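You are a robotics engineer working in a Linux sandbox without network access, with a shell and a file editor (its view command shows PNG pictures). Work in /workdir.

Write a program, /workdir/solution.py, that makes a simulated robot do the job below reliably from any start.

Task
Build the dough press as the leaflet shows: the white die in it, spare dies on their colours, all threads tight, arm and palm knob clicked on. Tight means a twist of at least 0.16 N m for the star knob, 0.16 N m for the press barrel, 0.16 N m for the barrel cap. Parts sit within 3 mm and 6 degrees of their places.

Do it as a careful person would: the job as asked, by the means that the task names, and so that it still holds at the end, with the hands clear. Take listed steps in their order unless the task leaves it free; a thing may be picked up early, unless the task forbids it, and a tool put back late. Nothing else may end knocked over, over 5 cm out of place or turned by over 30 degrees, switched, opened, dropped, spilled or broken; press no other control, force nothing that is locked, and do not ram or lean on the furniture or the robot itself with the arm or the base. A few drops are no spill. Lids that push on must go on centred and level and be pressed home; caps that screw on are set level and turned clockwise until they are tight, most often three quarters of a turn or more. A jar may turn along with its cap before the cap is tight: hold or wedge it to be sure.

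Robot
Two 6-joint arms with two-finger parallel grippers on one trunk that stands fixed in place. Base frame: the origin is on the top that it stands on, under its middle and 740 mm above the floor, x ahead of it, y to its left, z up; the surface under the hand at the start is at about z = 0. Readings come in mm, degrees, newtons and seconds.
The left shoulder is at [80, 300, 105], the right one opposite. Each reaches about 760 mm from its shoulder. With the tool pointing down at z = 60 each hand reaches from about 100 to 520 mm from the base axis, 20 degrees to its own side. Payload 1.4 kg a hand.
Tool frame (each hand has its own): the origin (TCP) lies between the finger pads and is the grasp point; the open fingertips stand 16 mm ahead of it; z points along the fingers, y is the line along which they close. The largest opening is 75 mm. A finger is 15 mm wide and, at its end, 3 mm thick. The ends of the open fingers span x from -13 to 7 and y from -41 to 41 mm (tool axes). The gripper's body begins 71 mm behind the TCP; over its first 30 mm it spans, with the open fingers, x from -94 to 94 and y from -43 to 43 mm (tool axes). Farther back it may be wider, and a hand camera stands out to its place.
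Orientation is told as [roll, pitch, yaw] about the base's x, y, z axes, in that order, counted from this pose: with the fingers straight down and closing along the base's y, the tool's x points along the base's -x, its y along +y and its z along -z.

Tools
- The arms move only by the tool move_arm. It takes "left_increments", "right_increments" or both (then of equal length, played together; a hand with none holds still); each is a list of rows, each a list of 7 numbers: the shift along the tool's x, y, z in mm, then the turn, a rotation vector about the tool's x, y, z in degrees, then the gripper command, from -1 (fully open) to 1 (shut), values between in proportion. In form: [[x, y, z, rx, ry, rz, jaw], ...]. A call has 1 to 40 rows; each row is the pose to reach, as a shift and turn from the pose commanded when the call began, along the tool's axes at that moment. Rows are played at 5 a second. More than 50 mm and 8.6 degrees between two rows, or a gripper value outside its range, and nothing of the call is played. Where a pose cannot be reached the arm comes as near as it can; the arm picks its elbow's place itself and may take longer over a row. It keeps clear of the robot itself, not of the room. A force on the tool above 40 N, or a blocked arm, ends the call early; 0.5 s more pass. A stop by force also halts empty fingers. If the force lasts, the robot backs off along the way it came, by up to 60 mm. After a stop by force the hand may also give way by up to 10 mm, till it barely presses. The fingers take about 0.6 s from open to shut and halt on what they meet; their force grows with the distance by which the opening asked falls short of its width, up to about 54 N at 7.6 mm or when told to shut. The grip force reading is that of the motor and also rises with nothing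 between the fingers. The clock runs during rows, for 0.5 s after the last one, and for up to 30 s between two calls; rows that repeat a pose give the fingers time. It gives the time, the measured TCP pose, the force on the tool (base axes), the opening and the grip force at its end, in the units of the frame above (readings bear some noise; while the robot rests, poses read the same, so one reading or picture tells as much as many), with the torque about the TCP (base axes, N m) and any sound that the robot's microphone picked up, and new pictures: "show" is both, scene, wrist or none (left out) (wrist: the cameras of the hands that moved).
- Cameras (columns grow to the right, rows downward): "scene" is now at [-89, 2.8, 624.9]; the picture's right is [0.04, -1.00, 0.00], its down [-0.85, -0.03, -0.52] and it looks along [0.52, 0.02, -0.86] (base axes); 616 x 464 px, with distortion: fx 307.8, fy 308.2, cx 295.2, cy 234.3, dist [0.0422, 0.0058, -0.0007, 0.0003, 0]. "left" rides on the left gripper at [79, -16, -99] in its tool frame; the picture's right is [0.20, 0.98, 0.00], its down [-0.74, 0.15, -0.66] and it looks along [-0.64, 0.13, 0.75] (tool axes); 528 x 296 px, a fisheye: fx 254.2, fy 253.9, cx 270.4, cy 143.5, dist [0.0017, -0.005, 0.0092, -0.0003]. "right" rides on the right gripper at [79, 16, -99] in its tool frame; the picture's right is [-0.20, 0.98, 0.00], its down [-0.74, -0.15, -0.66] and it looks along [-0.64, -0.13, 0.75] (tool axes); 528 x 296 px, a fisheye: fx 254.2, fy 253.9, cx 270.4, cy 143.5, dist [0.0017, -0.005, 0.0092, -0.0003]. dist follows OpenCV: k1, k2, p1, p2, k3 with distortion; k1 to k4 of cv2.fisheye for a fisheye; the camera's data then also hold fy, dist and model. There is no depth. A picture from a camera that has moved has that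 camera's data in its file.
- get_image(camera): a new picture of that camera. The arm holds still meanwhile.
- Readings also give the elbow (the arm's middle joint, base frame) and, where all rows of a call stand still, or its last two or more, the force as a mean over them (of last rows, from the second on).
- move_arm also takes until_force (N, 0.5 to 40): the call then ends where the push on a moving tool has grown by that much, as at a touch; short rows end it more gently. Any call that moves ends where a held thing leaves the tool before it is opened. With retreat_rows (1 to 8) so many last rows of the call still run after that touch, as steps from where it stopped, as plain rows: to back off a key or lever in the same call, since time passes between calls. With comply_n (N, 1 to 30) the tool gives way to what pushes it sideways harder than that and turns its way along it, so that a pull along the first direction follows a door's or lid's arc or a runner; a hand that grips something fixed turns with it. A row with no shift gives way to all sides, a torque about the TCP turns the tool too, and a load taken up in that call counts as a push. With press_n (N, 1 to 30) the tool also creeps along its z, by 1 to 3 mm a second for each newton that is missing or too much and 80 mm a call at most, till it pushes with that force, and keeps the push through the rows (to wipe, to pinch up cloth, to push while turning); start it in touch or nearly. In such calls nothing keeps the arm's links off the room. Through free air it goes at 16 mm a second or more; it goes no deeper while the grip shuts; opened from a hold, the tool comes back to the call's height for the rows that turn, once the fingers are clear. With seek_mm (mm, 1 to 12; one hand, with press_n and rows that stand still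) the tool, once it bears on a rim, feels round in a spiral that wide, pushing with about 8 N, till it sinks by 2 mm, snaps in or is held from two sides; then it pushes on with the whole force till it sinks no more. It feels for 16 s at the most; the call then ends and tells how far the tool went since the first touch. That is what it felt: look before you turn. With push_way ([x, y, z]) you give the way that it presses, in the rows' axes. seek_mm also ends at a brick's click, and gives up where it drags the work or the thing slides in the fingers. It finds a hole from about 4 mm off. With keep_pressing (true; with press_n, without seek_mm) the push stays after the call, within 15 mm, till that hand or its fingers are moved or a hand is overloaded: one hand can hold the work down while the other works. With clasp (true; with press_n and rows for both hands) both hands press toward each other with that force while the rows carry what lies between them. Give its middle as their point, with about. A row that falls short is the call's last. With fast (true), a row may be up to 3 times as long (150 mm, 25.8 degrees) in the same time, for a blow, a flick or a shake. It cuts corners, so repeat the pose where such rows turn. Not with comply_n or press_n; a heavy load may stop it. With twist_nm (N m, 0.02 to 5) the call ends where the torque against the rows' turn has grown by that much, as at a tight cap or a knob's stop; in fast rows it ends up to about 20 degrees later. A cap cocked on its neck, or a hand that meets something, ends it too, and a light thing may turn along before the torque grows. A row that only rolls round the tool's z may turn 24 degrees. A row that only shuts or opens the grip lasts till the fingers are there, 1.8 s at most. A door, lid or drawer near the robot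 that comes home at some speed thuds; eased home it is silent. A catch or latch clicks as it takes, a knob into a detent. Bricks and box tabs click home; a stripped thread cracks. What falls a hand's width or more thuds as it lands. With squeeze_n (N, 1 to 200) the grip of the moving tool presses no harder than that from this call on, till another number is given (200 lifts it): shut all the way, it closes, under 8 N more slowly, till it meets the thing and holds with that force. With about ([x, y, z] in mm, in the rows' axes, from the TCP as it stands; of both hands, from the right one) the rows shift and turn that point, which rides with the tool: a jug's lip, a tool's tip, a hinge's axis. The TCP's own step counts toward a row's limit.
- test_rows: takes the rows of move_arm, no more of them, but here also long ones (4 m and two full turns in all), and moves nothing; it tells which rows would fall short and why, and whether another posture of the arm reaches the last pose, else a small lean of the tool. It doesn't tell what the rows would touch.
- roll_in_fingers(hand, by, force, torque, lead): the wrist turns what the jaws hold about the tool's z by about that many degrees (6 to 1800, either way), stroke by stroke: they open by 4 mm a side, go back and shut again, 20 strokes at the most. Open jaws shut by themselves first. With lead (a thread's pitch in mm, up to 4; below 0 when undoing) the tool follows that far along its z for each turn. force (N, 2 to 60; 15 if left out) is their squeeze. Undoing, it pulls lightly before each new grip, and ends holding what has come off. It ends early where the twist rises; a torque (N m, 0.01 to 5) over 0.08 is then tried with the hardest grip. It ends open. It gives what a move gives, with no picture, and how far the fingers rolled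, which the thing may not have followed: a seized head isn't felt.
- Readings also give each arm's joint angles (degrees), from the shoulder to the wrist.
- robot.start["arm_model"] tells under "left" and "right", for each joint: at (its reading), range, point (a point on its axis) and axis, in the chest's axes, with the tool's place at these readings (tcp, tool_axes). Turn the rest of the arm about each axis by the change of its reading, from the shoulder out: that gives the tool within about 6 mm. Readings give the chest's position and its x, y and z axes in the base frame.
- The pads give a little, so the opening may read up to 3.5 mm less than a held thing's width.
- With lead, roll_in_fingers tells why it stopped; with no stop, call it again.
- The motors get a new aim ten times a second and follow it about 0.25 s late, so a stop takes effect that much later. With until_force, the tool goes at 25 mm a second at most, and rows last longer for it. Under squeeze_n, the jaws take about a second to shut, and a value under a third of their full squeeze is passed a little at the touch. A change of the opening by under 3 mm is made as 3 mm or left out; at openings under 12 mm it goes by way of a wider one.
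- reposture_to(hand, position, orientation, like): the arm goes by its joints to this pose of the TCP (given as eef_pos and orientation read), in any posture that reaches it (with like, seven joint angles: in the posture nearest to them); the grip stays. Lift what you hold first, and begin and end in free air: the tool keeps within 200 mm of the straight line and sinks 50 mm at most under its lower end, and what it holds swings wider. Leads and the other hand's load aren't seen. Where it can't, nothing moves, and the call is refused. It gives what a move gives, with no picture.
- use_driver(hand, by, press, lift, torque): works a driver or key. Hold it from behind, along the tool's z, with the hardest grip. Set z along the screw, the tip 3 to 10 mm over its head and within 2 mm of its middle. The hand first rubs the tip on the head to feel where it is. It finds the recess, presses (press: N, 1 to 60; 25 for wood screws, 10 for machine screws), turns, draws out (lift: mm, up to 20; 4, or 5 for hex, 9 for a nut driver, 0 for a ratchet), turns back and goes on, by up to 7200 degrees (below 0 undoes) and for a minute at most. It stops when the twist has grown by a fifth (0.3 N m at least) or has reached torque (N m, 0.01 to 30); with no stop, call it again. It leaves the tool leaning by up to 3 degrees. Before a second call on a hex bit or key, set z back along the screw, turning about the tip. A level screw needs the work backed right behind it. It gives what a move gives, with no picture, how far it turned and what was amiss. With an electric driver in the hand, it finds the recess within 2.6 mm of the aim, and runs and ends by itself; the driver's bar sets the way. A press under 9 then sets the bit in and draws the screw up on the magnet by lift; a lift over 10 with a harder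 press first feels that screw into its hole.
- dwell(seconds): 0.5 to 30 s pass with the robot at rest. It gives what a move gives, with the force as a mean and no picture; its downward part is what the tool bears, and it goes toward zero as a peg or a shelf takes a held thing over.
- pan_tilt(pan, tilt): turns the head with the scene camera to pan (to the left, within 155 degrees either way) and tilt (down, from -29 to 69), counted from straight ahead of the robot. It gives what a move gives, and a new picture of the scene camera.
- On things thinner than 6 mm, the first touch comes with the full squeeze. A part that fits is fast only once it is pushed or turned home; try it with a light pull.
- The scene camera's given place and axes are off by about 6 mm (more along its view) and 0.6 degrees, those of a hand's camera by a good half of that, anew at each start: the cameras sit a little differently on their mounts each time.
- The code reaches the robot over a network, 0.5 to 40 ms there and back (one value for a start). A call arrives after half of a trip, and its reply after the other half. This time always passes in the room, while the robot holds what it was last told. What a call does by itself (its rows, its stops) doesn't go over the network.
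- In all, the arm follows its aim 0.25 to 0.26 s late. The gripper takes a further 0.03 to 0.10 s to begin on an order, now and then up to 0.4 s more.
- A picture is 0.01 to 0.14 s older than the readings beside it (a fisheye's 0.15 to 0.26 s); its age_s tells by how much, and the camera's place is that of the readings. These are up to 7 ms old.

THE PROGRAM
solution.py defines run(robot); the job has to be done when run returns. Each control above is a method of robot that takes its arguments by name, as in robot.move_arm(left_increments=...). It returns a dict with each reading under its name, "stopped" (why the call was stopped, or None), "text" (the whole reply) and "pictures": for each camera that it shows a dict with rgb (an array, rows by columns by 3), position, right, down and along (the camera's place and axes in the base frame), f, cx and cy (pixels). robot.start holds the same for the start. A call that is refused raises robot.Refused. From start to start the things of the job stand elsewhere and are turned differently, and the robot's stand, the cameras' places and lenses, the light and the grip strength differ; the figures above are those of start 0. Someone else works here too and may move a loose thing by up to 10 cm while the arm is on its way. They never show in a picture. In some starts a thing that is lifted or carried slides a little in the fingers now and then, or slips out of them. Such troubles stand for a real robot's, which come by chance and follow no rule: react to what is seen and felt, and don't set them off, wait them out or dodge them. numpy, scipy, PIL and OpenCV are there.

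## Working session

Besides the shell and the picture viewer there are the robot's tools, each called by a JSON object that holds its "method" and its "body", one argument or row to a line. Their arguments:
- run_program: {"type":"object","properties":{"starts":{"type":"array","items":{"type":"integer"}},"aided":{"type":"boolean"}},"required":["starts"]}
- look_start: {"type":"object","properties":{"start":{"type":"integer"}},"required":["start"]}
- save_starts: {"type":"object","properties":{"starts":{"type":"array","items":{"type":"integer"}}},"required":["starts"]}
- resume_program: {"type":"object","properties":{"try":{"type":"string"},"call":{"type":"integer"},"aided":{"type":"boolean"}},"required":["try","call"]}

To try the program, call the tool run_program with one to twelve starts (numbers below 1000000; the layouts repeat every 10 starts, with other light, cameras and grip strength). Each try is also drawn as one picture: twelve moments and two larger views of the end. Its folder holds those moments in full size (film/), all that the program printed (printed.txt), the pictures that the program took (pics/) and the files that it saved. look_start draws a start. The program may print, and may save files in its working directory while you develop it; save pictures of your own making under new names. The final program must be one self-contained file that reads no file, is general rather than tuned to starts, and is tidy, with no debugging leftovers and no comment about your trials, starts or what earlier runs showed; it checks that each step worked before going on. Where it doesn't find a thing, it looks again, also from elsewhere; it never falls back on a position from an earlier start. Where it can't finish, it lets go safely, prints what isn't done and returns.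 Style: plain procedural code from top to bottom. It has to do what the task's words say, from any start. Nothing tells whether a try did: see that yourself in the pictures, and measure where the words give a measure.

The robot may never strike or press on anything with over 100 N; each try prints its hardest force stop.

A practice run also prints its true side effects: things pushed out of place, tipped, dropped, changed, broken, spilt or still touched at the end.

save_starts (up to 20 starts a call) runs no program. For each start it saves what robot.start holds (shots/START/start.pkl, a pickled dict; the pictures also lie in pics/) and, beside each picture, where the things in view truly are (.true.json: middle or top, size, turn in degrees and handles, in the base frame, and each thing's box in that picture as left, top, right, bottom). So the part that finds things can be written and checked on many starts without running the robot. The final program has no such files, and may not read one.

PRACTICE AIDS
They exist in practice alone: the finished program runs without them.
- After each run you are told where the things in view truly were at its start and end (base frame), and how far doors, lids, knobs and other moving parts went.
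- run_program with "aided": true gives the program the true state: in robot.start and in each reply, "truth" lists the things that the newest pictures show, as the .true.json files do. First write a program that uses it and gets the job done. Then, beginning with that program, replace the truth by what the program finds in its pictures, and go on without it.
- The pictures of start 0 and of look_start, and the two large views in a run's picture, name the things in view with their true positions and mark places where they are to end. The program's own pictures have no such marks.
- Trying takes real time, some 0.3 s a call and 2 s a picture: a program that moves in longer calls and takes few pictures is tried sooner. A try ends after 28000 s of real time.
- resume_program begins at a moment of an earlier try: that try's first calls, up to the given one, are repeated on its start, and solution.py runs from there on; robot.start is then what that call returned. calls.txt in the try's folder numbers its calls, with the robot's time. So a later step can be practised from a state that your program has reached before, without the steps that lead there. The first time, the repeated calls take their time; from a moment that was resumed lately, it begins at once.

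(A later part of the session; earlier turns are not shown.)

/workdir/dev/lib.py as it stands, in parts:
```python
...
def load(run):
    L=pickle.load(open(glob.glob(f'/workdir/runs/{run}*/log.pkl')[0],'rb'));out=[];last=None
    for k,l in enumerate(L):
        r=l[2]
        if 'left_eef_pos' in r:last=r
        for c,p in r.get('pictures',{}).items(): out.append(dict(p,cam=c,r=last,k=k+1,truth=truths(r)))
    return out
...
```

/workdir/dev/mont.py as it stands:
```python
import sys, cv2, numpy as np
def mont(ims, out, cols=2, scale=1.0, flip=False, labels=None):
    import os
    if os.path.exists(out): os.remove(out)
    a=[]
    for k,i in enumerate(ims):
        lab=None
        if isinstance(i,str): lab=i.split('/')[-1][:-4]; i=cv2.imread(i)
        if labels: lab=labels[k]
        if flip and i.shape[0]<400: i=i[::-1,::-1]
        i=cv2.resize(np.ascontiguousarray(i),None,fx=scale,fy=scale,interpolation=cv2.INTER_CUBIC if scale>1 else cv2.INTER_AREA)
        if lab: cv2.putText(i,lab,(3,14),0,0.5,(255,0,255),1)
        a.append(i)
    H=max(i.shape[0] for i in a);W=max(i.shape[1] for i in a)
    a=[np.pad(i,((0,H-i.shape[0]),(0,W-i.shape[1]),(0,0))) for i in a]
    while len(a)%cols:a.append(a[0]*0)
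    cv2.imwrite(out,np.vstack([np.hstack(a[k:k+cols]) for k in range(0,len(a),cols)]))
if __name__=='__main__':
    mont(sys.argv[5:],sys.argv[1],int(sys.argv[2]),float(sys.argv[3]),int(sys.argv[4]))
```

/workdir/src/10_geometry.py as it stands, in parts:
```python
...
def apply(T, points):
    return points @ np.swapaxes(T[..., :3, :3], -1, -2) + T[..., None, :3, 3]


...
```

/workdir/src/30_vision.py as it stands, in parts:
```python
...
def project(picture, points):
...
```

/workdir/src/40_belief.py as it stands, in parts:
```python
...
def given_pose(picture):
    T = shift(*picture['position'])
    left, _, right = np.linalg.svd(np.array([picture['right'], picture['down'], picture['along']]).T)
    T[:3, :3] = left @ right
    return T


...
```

View /workdir/pics/a.png

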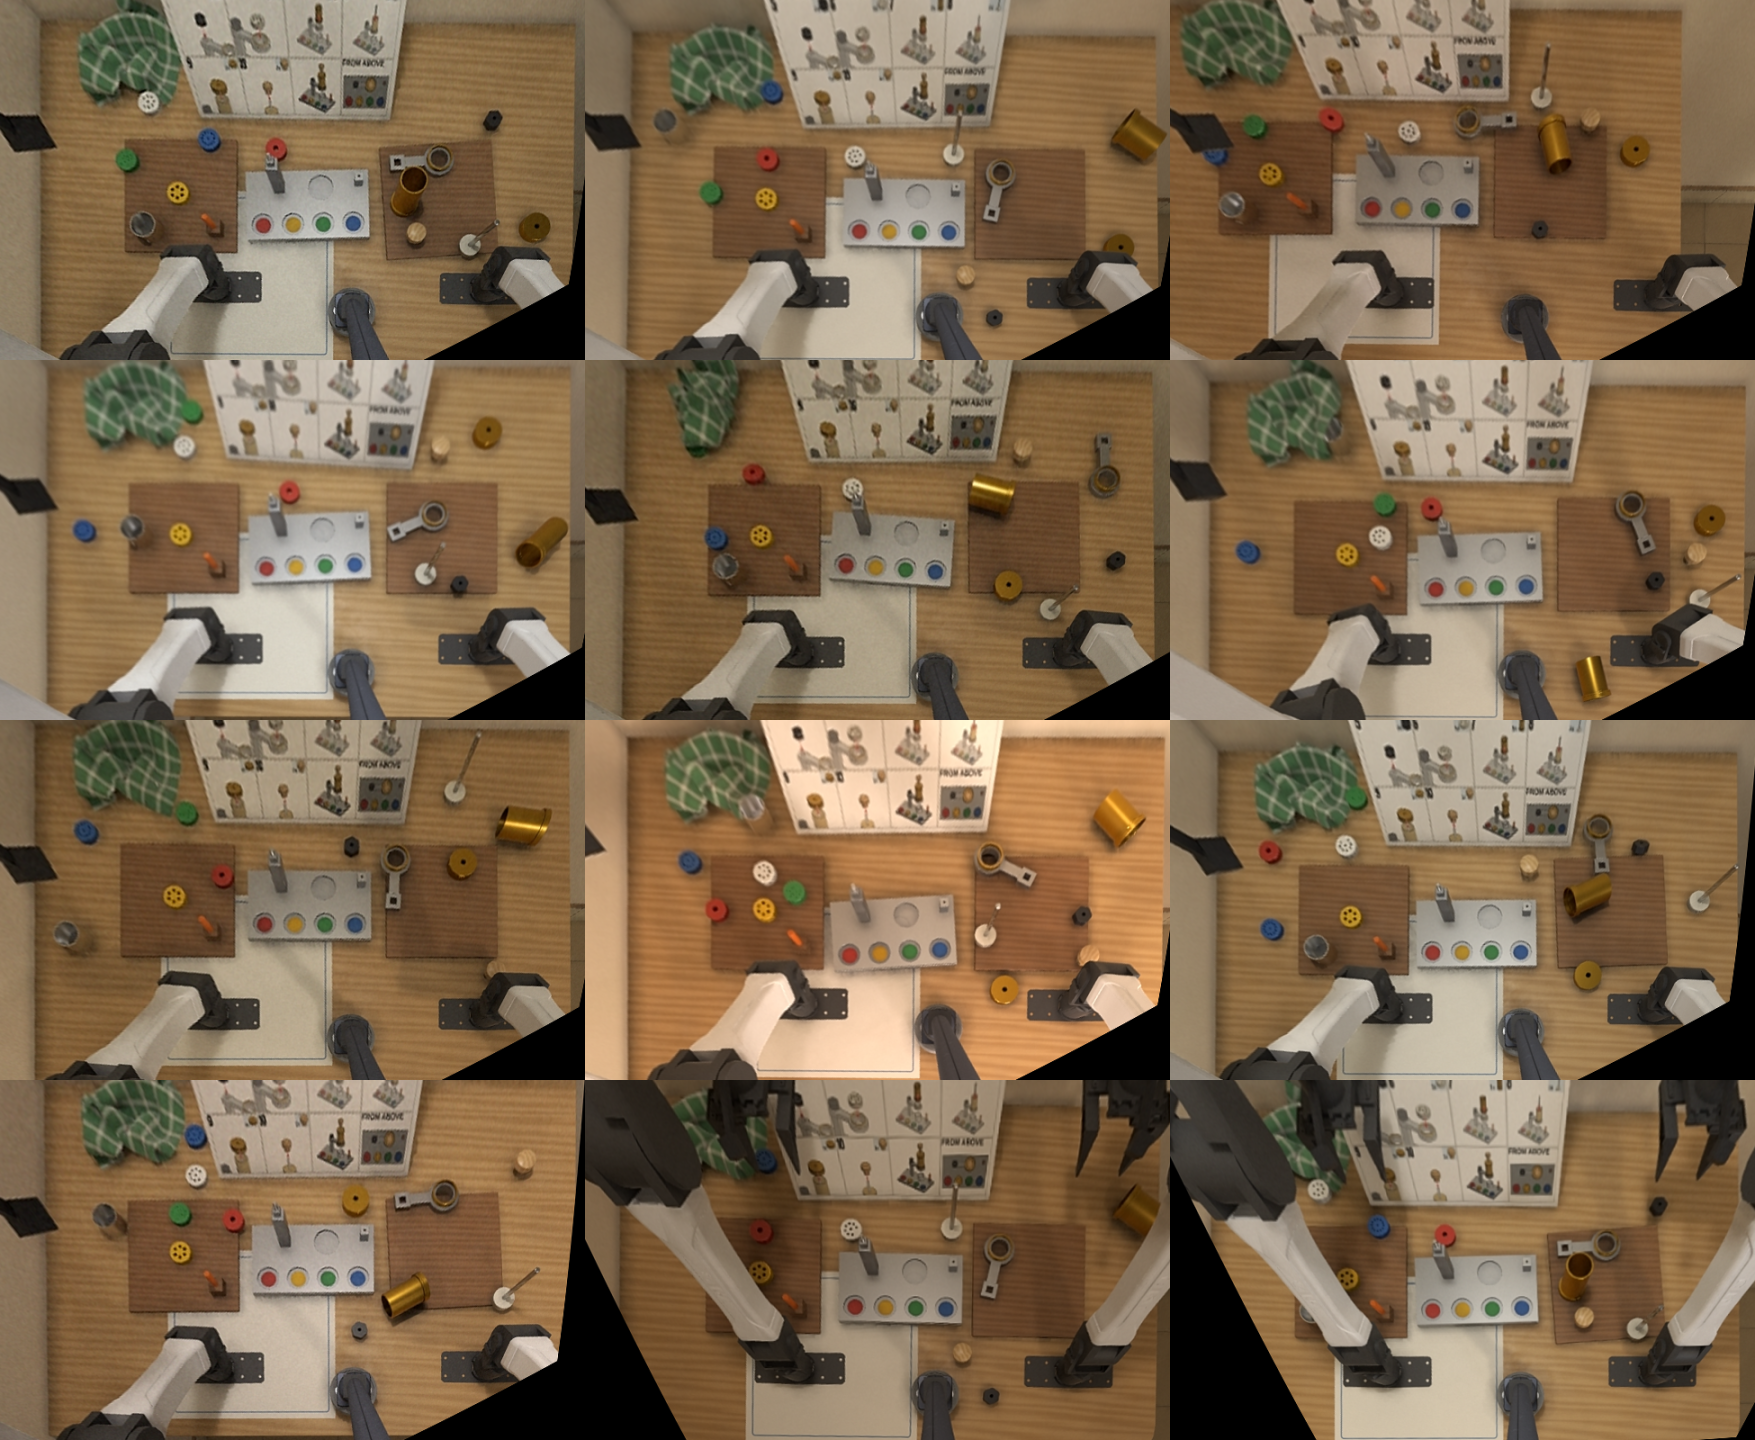

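```bash
cd /workdir/dev; cat > t5.py <<'E'
from lib import *
ims=[]
for run,at in (('007_start24',(521,532,6)),('007_start25',(514,430,10)),('008_start26',(560,480,6))):
    P=[p for p in load(run) if p['cam']!='right']
    print([(p['k'],[n for n in p['truth'] if n in('white die','green die','drip cup')]) for p in P])
    for p in (P[0],P[2],P[3],P[4]):
        u=project(p,apply(inv(given_pose(p)),np.array([at],float)))[0]
        im=cv2.getRectSubPix(np.ascontiguousarray(p['rgb'][...,::-1]),(130,100),tuple(map(float,u)))
        ims.append(im if p['cam']=='scene' else im[::-1,::-1])
mont(ims,'../pics/a.png',4,3.2)
E
python3 t5.py; cd ..; python3 dev/mont.py pics/b.png 3 1 1 shots/{4,5,6,14,15,16}/pics/000_left.png; grep -l "white press" shots/{6,16}/pics/*.json; python3 -c "
import json;print(json.load(open('shots/4/pics/000_left.true.json')))" | cut -c1-1500
```

```text
[(4, ['green die', 'white die', 'drip cup']), (5, ['green die', 'white die', 'drip cup']), (7, ['green die', 'white die', 'drip cup']), (10, ['green die', 'white die', 'drip cup']), (13, ['green die', 'white die', 'drip cup']), (16, ['green die', 'white die', 'drip cup'])]
[(4, ['green die', 'white die', 'drip cup']), (5, ['green die', 'white die', 'drip cup']), (7, ['green die', 'white die', 'drip cup']), (10, ['green die', 'white die', 'drip cup']), (13, ['green die', 'white die', 'drip cup']), (16, ['green die', 'white die', 'drip cup'])]
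[(4, ['green die', 'drip cup']), (5, ['green die', 'drip cup']), (7, ['green die', 'drip cup']), (10, ['green die', 'drip cup']), (13, ['green die', 'drip cup']), (16, ['green die', 'drip cup'])]
{'time_s': 0.0, 'things': [{'name': 'dough press stand', 'centre': [285.0, 93.0, 60.0], 'size': [270.0, 150.0, 120.0], 'yaw': -94.0, 'tilt': 0, 'foot_top_z': [0.0, 120.0], 'box': [-16, -146, 222, 70]}, {'name': 'green press die', 'centre': [521.0, 532.0, 6.0], 'size': [46.0, 46.0, 12.0], 'yaw': 6.0, 'tilt': 0, 'foot_top_z': [0.0, 12.0], 'box': [408, 158, 436, 173]}, {'name': 'white press die', 'centre': [422.0, 181.0, 6.0], 'size': [46.0, 46.0, 12.0], 'yaw': 116.0, 'tilt': 0, 'foot_top_z': [0.0, 12.0], 'box': [123, 45, 174, 97]}, {'name': 'red press die', 'centre': [453.0, 400.0, 10.0], 'size': [46.0, 46.0, 12.0], 'yaw': 170.0, 'tilt': 12, 'foot_top_z': [-1.0, 22.0], 'box': [338, 105, 382, 141]}, {'name': 'blue press die', 'centre': [306.0, 479.0, 14.0], 'size': [46.0, 46.0, 12.0], 'yaw': -99.0, 'tilt': 0, 'foot_top_z': [8.0, 20.0], 'box': [442, -16, 499, 49]}, {'name': 'yellow press die', 'centre': [310.0, 379.0, 14.0], 'size': [46.0, 46.0, 12.0], 'yaw': -180.0, 'tilt': 0, 'foot_top_z': [8.0, 20.0], 'box': [354, -49, 423, 18]}, {'name': 'steel drip cup', 'centre': [230.0, 439.0, 25.0], 'size': [52.0, 52.0, 34.0], 'yaw': -180.0, 'tilt': 0, 'foot_top_z': [8.0, 42.0], 'box': [410, -127, 538, -6]}, {'name': 'cleaning pin', 'centre': [233.0, 297.0, 39.0], 'size': [13.0, 13.0, 61.0], 'yaw': -180.0, 'tilt': 0, 'foot_top_z': [9.0, 70.0], 'box': [299, -147, 330, -129]}, {'name': 'press plunger', 'centre': [155.0, -258.0, 58.0], 'size': [46.0, 46.0, 115.0], 'yaw': -173.0, 'tilt': 0, '
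```

View /workdir/pics/a.png

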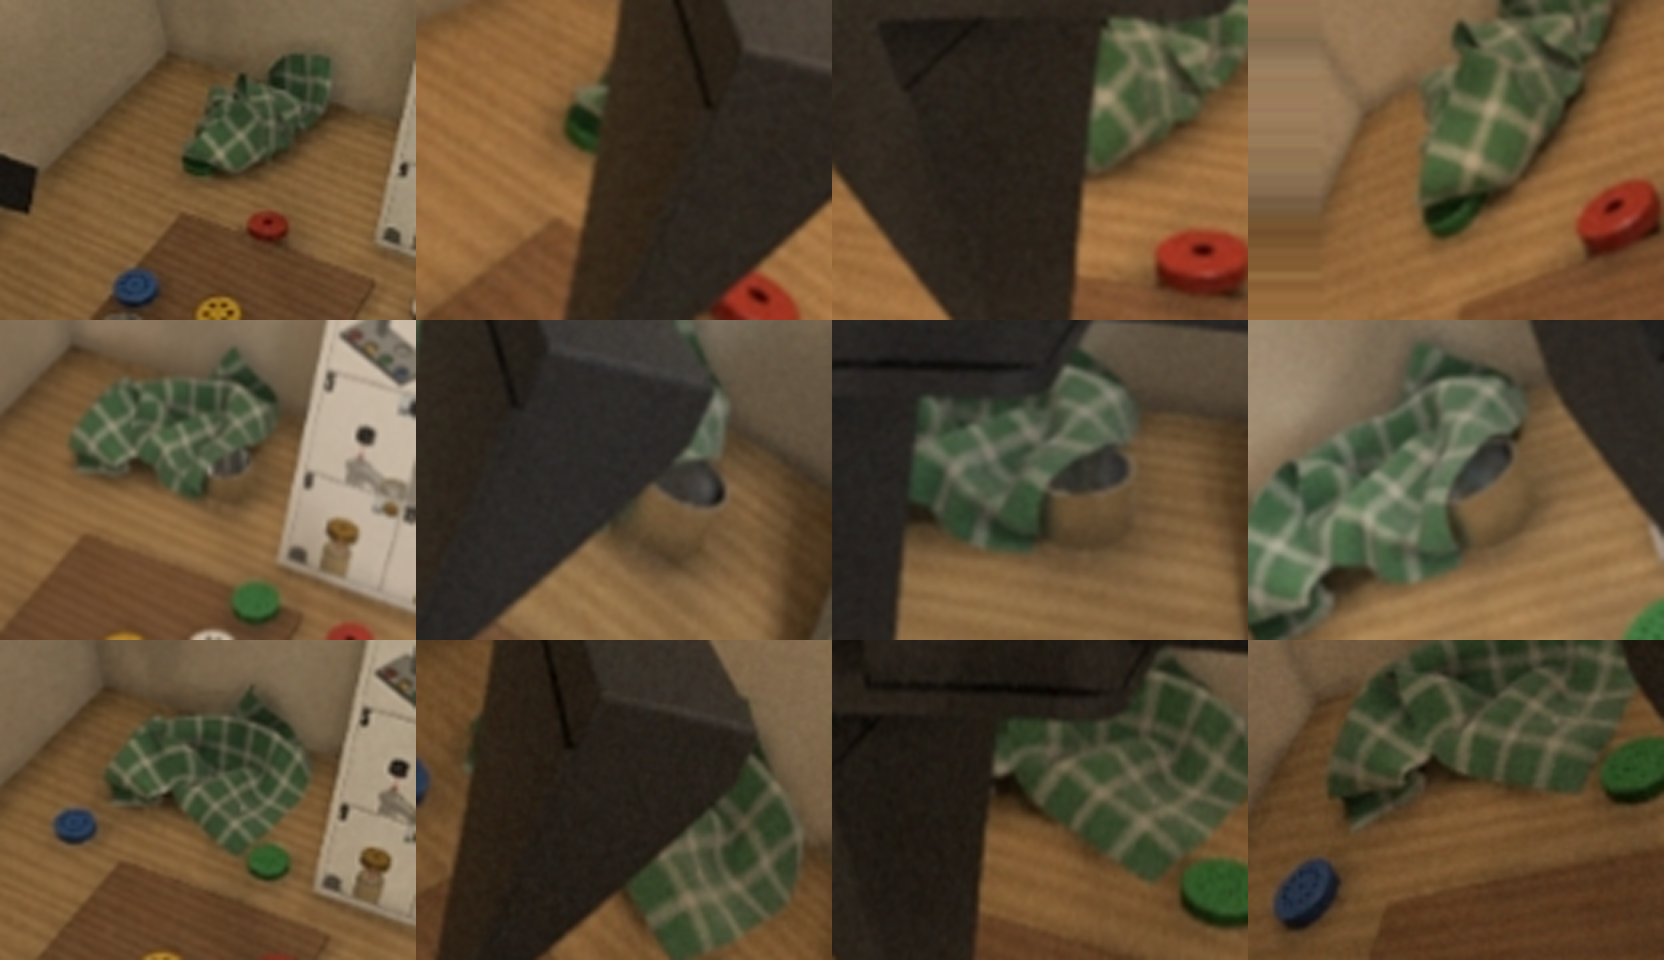

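View /workdir/pics/b.png

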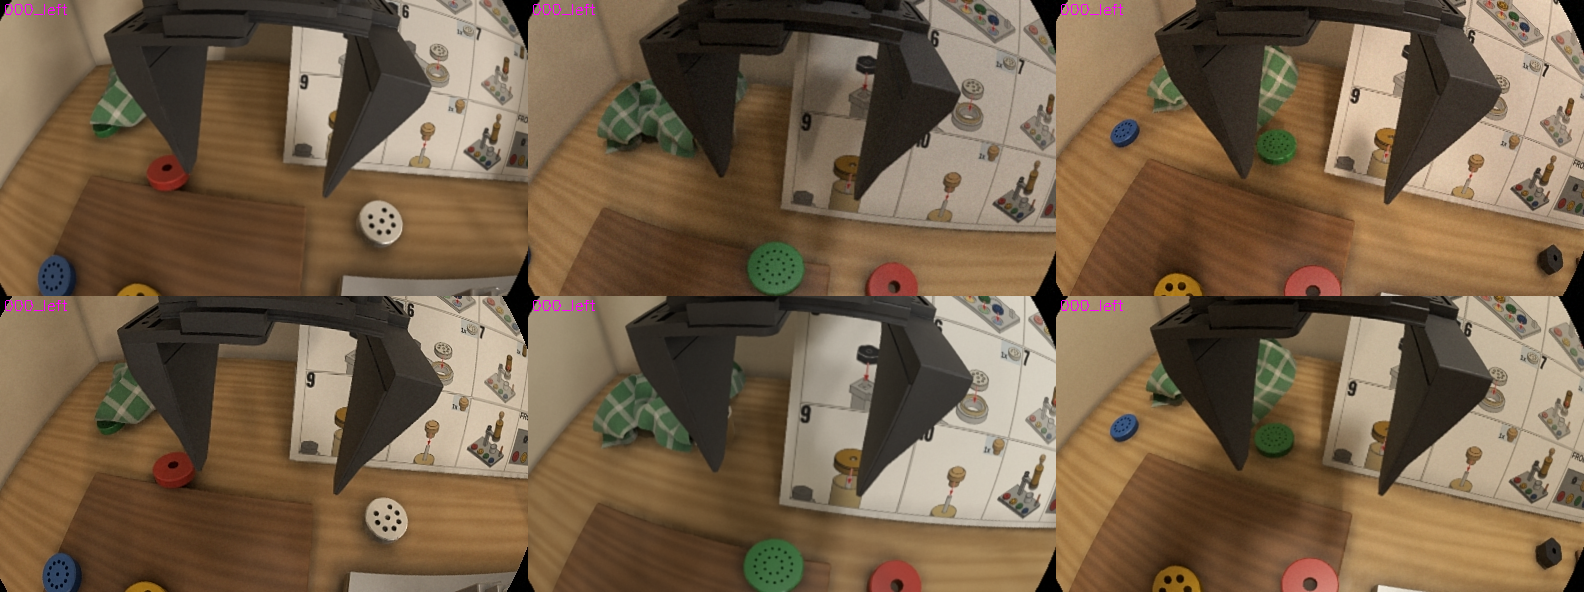

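```bash
cd /workdir && ls && ls src dev runs && wc -l src/*
```

```text
dev
pics
runs
shots
solution.py
src
start0
truth_tab.py
dev:
an3.py
an3_005_start15.pkl
an3_005_start3.pkl
an4.py
base.py
crop.py
data.py
e1.py
e2.py
e3.py
e4.py
geo1.py
geo2.py
geo3.py
geo4.py
geo5.py
lib.py
mont.py
parts.py
stand_fit.pkl
t1.py
t2.py
t3.py
t4.py
t5.py
vis.py

runs:
002_start1
003_start3
004_start3
005_start15
005_start3
006_start20
007_start21
007_start22
007_start23
007_start24
007_start25
008_start26
008_start27
008_start28
008_start29

src:
10_geometry.py
20_shapes.py
30_vision.py
40_belief.py
  129 src/10_geometry.py
  158 src/20_shapes.py
  163 src/30_vision.py
  151 src/40_belief.py
  601 total
```

```bash
cd /workdir && cat src/10_geometry.py src/20_shapes.py
```

```text
"""Builds the dough press: the left hand assembles, the right hand passes parts over.

Lengths are in mm, angles in degrees, poses are 4 x 4 matrices in the base frame.
"""
import itertools

import cv2
import numpy as np
from numpy.linalg import inv, norm
from scipy.spatial import ConvexHull
from scipy.spatial.transform import Rotation

JOB = {}


# ---------------------------------------------------------------- poses

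def shift(x=0.0, y=0.0, z=0.0):
    x, y, z = np.broadcast_arrays(x, y, z)
    T = np.tile(np.eye(4), x.shape + (1, 1))
    T[..., 0, 3], T[..., 1, 3], T[..., 2, 3] = x, y, z
    return T


def turn(axis, degrees):
    i = ('xyz'.index(axis) + 1) % 3
    j = (i + 1) % 3
    a = np.radians(degrees)
    T = np.tile(np.eye(4), np.shape(a) + (1, 1))
    T[..., i, i] = T[..., j, j] = np.cos(a)
    T[..., j, i], T[..., i, j] = np.sin(a), -np.sin(a)
    return T


def apply(T, points):
    return points @ np.swapaxes(T[..., :3, :3], -1, -2) + T[..., None, :3, 3]


def unit(v):
    return v / np.maximum(norm(v, axis=-1, keepdims=True), 1e-9)


def angle(y, x):
    return np.degrees(np.arctan2(y, x))


def twist(v):
    """The pose given by a shift and a rotation vector."""
    v = np.asarray(v, float)
    T = shift(v[..., 0], v[..., 1], v[..., 2])
    T[..., :3, :3] = Rotation.from_rotvec(v[..., 3:], degrees=True).as_matrix()
    return T


def untwist(T):
    return np.concatenate([T[..., :3, 3], Rotation.from_matrix(T[..., :3, :3]).as_rotvec(degrees=True)], -1)


def adjoint(T):
    """Carries a small twist in the frame T over to the frame that T is given in."""
    A = np.zeros((6, 6))
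    A[:3, :3] = A[3:, 3:] = T[:3, :3]
    A[:3, 3:] = np.radians(np.cross(T[:3, 3], T[:3, :3].T).T)
    return A


def spread(mm, degrees):
    return np.diag(np.r_[np.broadcast_to(mm, 3), np.broadcast_to(degrees, 3)] ** 2.0)


def lean(T):
    """The angle between a pose's z axis and the vertical."""
    return angle(np.hypot(T[..., 0, 2], T[..., 1, 2]), T[..., 2, 2])


DOWN = np.diag([-1.0, 1.0, -1.0, 1.0])


# ---------------------------------------------------------------- arm kinematics

SIDE = {'left': 1.0, 'right': -1.0}
SHOULDER, UPPER_ARM, FOREARM, FOREARM_RISE, WRIST, PALM, FINGER_OFFSET = 20.0, 264.0, 245.0, 60.0, 74.0, 166.1, 44.3
LOWEST = np.array([-95.0, -60.0, 26.0, -80.0, 15.0, -112.0])
HIGHEST = np.array([125.0, 105.0, 165.0, 83.0, 165.0, 112.0])


def link_frames(hand, q):
    """The frames of the six joints and of the tool."""
    s, q = SIDE[hand], np.asarray(q, float)
    steps = (shift(60, 300 * s, 105) @ turn('z', -s * q[..., 0]), shift(SHOULDER) @ turn('y', q[..., 1]),
             shift(z=UPPER_ARM) @ turn('y', q[..., 2]), shift(-FOREARM_RISE, 0, FOREARM) @ turn('y', q[..., 3]),
             shift(z=WRIST) @ turn('x', s * (90 - q[..., 4])), turn('z', -s * q[..., 5]), shift(FINGER_OFFSET, 0, PALM))
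    return list(itertools.accumulate(steps, np.matmul))


def forward(hand, q):
    return link_frames(hand, q)[-1]


def inverse(hand, T):
    """Joint angles for tool poses; the elbow comes out straight where a pose is too far."""
    s = SIDE[hand]
    T = shift(-60, -300 * s, -105) @ T @ shift(-FINGER_OFFSET, 0, -PALM)
    swing = angle(T[..., 1, 3], T[..., 0, 3])
    T = shift(-SHOULDER) @ turn('z', -swing) @ T
    pitch = angle(T[..., 0, 2], T[..., 2, 2]) % 360
    aside = -np.degrees(np.arcsin(np.clip(T[..., 1, 2], -1, 1)))
    rest = turn('x', -aside) @ turn('y', -pitch) @ T
    x = T[..., 0, 3] - WRIST * np.sin(np.radians(pitch))
    z = T[..., 2, 3] - WRIST * np.cos(np.radians(pitch))
    length = np.hypot(FOREARM, FOREARM_RISE)
    bend = np.arccos(np.clip((x * x + z * z - UPPER_ARM ** 2 - length ** 2) / (2 * UPPER_ARM * length), -1, 1))
    upper = angle(x, z) - angle(length * np.sin(bend), UPPER_ARM + length * np.cos(bend))
    elbow = np.degrees(bend) + angle(FOREARM_RISE, FOREARM)
    return np.stack([-s * swing, upper, elbow, pitch - upper - elbow, 90 - s * aside,
                     -s * angle(rest[..., 1, 0], rest[..., 0, 0])], -1)


def joint_twists(hand, q):
    """The tool's twist in the base frame per degree of each joint, and each joint's lever to the hand's weight."""
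    frames = link_frames(hand, q)
    s = SIDE[hand]
    axes = np.array([F[:3, k] * sign for F, k, sign in zip(frames, (2, 1, 1, 1, 0, 2), (-s, 1, 1, 1, -s, -s))])
    points = np.array([F[:3, 3] for F in frames[:6]])
    weight = apply(frames[-1], np.array([[-20.0, 0, -85]]))
    levers = (axes * np.cross(weight - points, [0, 0, -0.001])).sum(1)
    return np.c_[np.radians(np.cross(points, axes)), axes].T, levers


# ---------------------------------------------------------------- shapes
# A shape has edges (point, direction, radius of rounding, weight) to match with pictures, and convex solids
# (sign, planes, cylinder) that hide things and are in the way.

def ring(r, z, x=0.0, y=0.0, weight=1.0, rounding=0.0):
    a = np.linspace(0, 2 * np.pi, int(max(12, 2.2 * r)), endpoint=False)
    c, s, o = np.cos(a), np.sin(a), np.zeros_like(a)
    r, z = r - abs(rounding), z - rounding
    return np.vstack([np.c_[x + r * c, y + r * s, z + o, -s, c, o, o + k, o + weight] for k in {rounding, -rounding}])


def line(p, q, weight=1.0, radius=0.0, gap=3.0):
    p, q = np.array(p, float), np.array(q, float)
    n = int(max(2, norm(q - p) / gap))
    along = (np.arange(n)[:, None] + 0.5) / n
    return np.c_[p + along * (q - p), np.tile(unit(q - p), (n, 1)), np.full(n, radius), np.full(n, weight)]


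def flanks(r, z0, z1, x=0.0, y=0.0, weight=1.0):
    return np.vstack([line((x, y, z0), (x, y, z1), weight, k) for k in (r, -r)])


def corners(a, b, x=0.0, y=0.0):
    return [(x + a, y + b), (x - a, y + b), (x - a, y - b), (x + a, y - b)]


def outline(points, z, weight=1.0, gap=3.0):
    return np.vstack([line((*points[k - 1], z), (*points[k], z), weight, gap=gap) for k in range(len(points))])


def uprights(points, z0, z1, weight=1.0):
    return np.vstack([line((*p, z0), (*p, z1), weight) for p in points])


def drum(r, z0, z1, x=0.0, y=0.0, sign=1):
    return sign, np.array([[0, 0, 1, -z1], [0, 0, -1, z0]], float), (x, y, r)


def hull(points, sign=1):
    return sign, np.unique(ConvexHull(points).equations.round(6), axis=0), None


def prism(points, z0, z1, sign=1):
    return hull([(*p, z) for p in points for z in (z0, z1)], sign)


def shape(edges, solids, **facts):
    edges = np.vstack(edges)
    middle = (edges[:, :3].min(0) + edges[:, :3].max(0)) / 2
    size = (norm(edges[:, :3] - middle, axis=1) + abs(edges[:, 6])).max()
    return {'edges': edges, 'solids': solids, 'middle': middle, 'size': size, **facts}


def distance(solids, points):
    """How far points lie outside the solids; below 0 inside."""
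    out = np.full(points.shape[:-1], np.inf)
    for sign, planes, cylinder in solids:
        d = (points @ planes[:, :3].T + planes[:, 3]).max(-1)
        if cylinder:
            d = np.maximum(d, np.hypot(points[..., 0] - cylinder[0], points[..., 1] - cylinder[1]) - cylinder[2])
        out = np.minimum(out, d) if sign > 0 else np.maximum(out, -d)
    return out


def blocked(solids, points, eye, grown):
    """Which points the solids, grown by so much, hide from the eye."""
    way = unit(eye - points)
    probes = []
    for sign, planes, cylinder in solids:
        if sign < 0:
            continue
        slope = way @ planes[:, :3].T + 1e-9
        t = -(points @ planes[:, :3].T + planes[:, 3] - grown) / slope
        near, far = np.where(slope < 0, t, 0.6).max(1), np.where(slope > 0, t, np.inf).min(1)
        if cylinder:
            p, d = points[:, :2] - cylinder[:2], way[:, :2]
            a, b = (d * d).sum(1) + 1e-9, (p * d).sum(1)
            root = np.sqrt(np.maximum(b * b - a * ((p * p).sum(1) - (cylinder[2] + grown) ** 2), 0))
            near, far = np.maximum(near, (-b - root) / a), np.minimum(far, (root - b) / a)
        probes += [np.maximum(near, 0.6) + 0.1, far - 0.1]
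    t = np.clip(np.stack(probes, 1), 0.6, norm(eye - points, axis=1, keepdims=True))
    return (distance(solids, points[:, None] + t[..., None] * way[:, None]) < grown).any(1)


POCKETS = {'red die': -99.0, 'yellow die': -33.0, 'green die': 33.0, 'blue die': 99.0}
POCKET_ROW, POST, PRESS_AXIS, PIN_BLOCK = -42.0, (-60.0, 36.0), (30.0, 36.0), (112.0, 45.0)
PLATE_TOP, POCKET_FLOOR, POST_TOP, TENON_TOP, STUD_TOP, BLOCK_TOP = 16.0, 11.5, 93.5, 105.3, 120.0, 38.0


def stand_shape():
    edges = [outline(corners(134, 74), PLATE_TOP, 0.7, 5), ring(27.1, PLATE_TOP, *PRESS_AXIS),
             ring(2.3, BLOCK_TOP, *PIN_BLOCK), flanks(3.75, TENON_TOP, STUD_TOP - 2, *POST)]
    solids = [prism(corners(134, 74), 0, PLATE_TOP), drum(27.1, POCKET_FLOOR, 30, *PRESS_AXIS, -1)]
    for x in POCKETS.values():
        edges += [ring(16.8, 11.7, x, POCKET_ROW, 2), ring(23.85, PLATE_TOP, x, POCKET_ROW)]
        solids.append(drum(23.85, POCKET_FLOOR, 30, x, POCKET_ROW, -1))
    for place, half, z0, z1 in ((POST, 11.5, PLATE_TOP, POST_TOP), (POST, 6.85, POST_TOP, TENON_TOP),
                                (PIN_BLOCK, 8.85, PLATE_TOP, BLOCK_TOP)):
        square = corners(half, half, *place)
        edges += [uprights(square, z0, z1), outline(square, z1), outline(square, z0, 0.5)]
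        solids.append(prism(square, 0, z1))
    return shape(edges, solids + [drum(3.75, 0, STUD_TOP, *POST)])


def arm_shape():
    block, bar = corners(15.8, 15.8), corners(21.5, 10.8, 37.3)
    edges = [ring(26.8, 19.7, 90), ring(23.4, 19.7, 90), ring(26.8, 11.5, 90), ring(33, 11.5, 90), ring(33, 0, 90, 0, 0.5),
             ring(18.7, 14.8, 90), ring(23.4, 14.8, 90, 0, 0.5), ring(18.7, 0, 90, 0, 0.5), outline(block, 11.5, 1.5),
             outline(block, 0, 0.7), uprights(block, 0, 11.5, 0.5), outline(corners(7.35, 7.35), 11.5, 2, 2.5)]
    edges += [line((15.8, y, z), (59, y, z), weight) for y in (10.8, -10.8) for z, weight in ((11.3, 1.5), (0.5, 0.7))]
    solids = [drum(33, 0, 11.5, 90), drum(26.8, 0, 19.7, 90), prism(block, 0, 11.5), prism(bar, 0.5, 11.3),
              drum(23.4, 14.8, 30, 90, 0, -1), drum(18.7, -1, 30, 90, 0, -1), prism(corners(7.35, 7.35), -1, 30, -1)]
    return shape(edges, solids)


def hand_shape(opening):
    edges, solids = [], [prism(corners(52, 94, -42), -130, -66)]
    for s in (1, -1):
        tip = [(x, y, 15.1) for x in (6.7, -5.9) for y in (0, 2.7)]
        knee = [(7.4, 7.1, -12.6), (9.3, 0, -12.6), (-26.1, 0, -12.6), (-26.1, 5, -12.6)]
        root = [(9, 30, -50), (14.5, 30, -70), (14.5, 0, -70), (-70, 0, -70), (-70, 20, -70)]
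        slider = [(x, y, z) for x in (16, -60) for y in (-30, 30) for z in (-60, -70)]
        ends = [(-5.9, 0, 15), (-34.4, 0, -24), (6.7, 2.7, 15.1), (7.4, 7.1, -12.6), (7.4, 18.6, -40), (6.7, 0, 15.1)]
        tip, knee, root, slider, ends = ((np.array(p) + (0, opening / 2, 0)) * (1, s, 1) for p in (tip, knee, root, slider, ends))
        solids += [hull(np.r_[tip, knee]), hull(np.r_[knee, root]), hull(slider)]
        edges += [line(ends[a], ends[b], gap=2.5) for a, b in ((0, 1), (2, 3), (3, 4), (5, 0), (5, 2))]
    return shape(edges, solids, size=400.0)


def leaflet_shape():
    sheet = [(-96, -210, 0), (-96, 210, 0), (38, 210, 265), (38, -210, 265)]
    return shape([line(sheet[k - 1], sheet[k], gap=8) for k in range(4)], [hull(sheet + [(97, -210, 0), (97, 210, 0)])])


HEXAGON = [(18.4 * np.cos(a), 18.4 * np.sin(a)) for a in np.radians(np.arange(0, 360, 60))]
DIE = shape([ring(23, 12, rounding=2), ring(23, 0, weight=0.6, rounding=-2), flanks(23, 2, 10)], [drum(23, 0.6, 11.4)])
BOARD = shape([outline(corners(125, 125), 8, gap=6)], [prism(corners(125, 125), 0, 8)])
SHAPES = {
    'stand': stand_shape(), 'leaflet': leaflet_shape(), 'left board': BOARD, 'right board': BOARD,
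    'red die': DIE, 'yellow die': DIE, 'green die': DIE, 'blue die': DIE, 'white die': DIE,
    'cleaning pin': shape([ring(6.5, 61), ring(6.5, 21.5), flanks(6.5, 21.5, 61)], [drum(6.5, 21.5, 61), drum(1.5, 0, 22)]),
    'drip cup': shape([ring(26, 33), ring(23.9, 33), ring(26, 1, weight=0.5), ring(23.9, 3, weight=0.4), flanks(26, 1, 33)],
                      [drum(26, 0, 33), drum(23.9, 3, 40, sign=-1)]),
    'press arm': arm_shape(),
    'star knob': shape([outline(HEXAGON, 19, gap=2.5), outline(HEXAGON, 0, 0.7, 2.5), uprights(HEXAGON, 0, 19, 0.4), ring(3.9, 19)],
                       [prism(HEXAGON, 0, 19)]),
    'barrel': shape([ring(30, 0), ring(27.9, 0, weight=0.5), ring(30, 12), flanks(30, 0, 12), flanks(26.5, 12, 85),
                     ring(26.5, 85), ring(24.3, 85, weight=0.7)],
                    [drum(30, 0, 12), drum(26.5, 1, 85), drum(24.3, -1, 90, sign=-1), drum(27.9, -1, 8, sign=-1)]),
    'plunger': shape([ring(23, 10), ring(23, 0, weight=0.5), flanks(23, 0, 10), flanks(4.9, 10, 115), ring(4.9, 115), ring(4.9, 10)],
                     [drum(23, 0, 10), drum(4.9, 0, 115)]),
    'barrel cap': shape([ring(30, 16), ring(5.45, 16), ring(30, 0, weight=0.6), flanks(30, 0, 16)],
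                        [drum(30, 0, 16), drum(5.45, -1, 20, sign=-1)]),
    'palm knob': shape([ring(20, 18), ring(20, 29), flanks(20, 18, 29), ring(13, 34, weight=0.4), ring(9.5, 0), flanks(9.5, 0, 18)],
                       [drum(20, 18, 29), drum(16.5, 18, 31.5), drum(13, 18, 34), drum(9.5, 0, 18)]),
}
```

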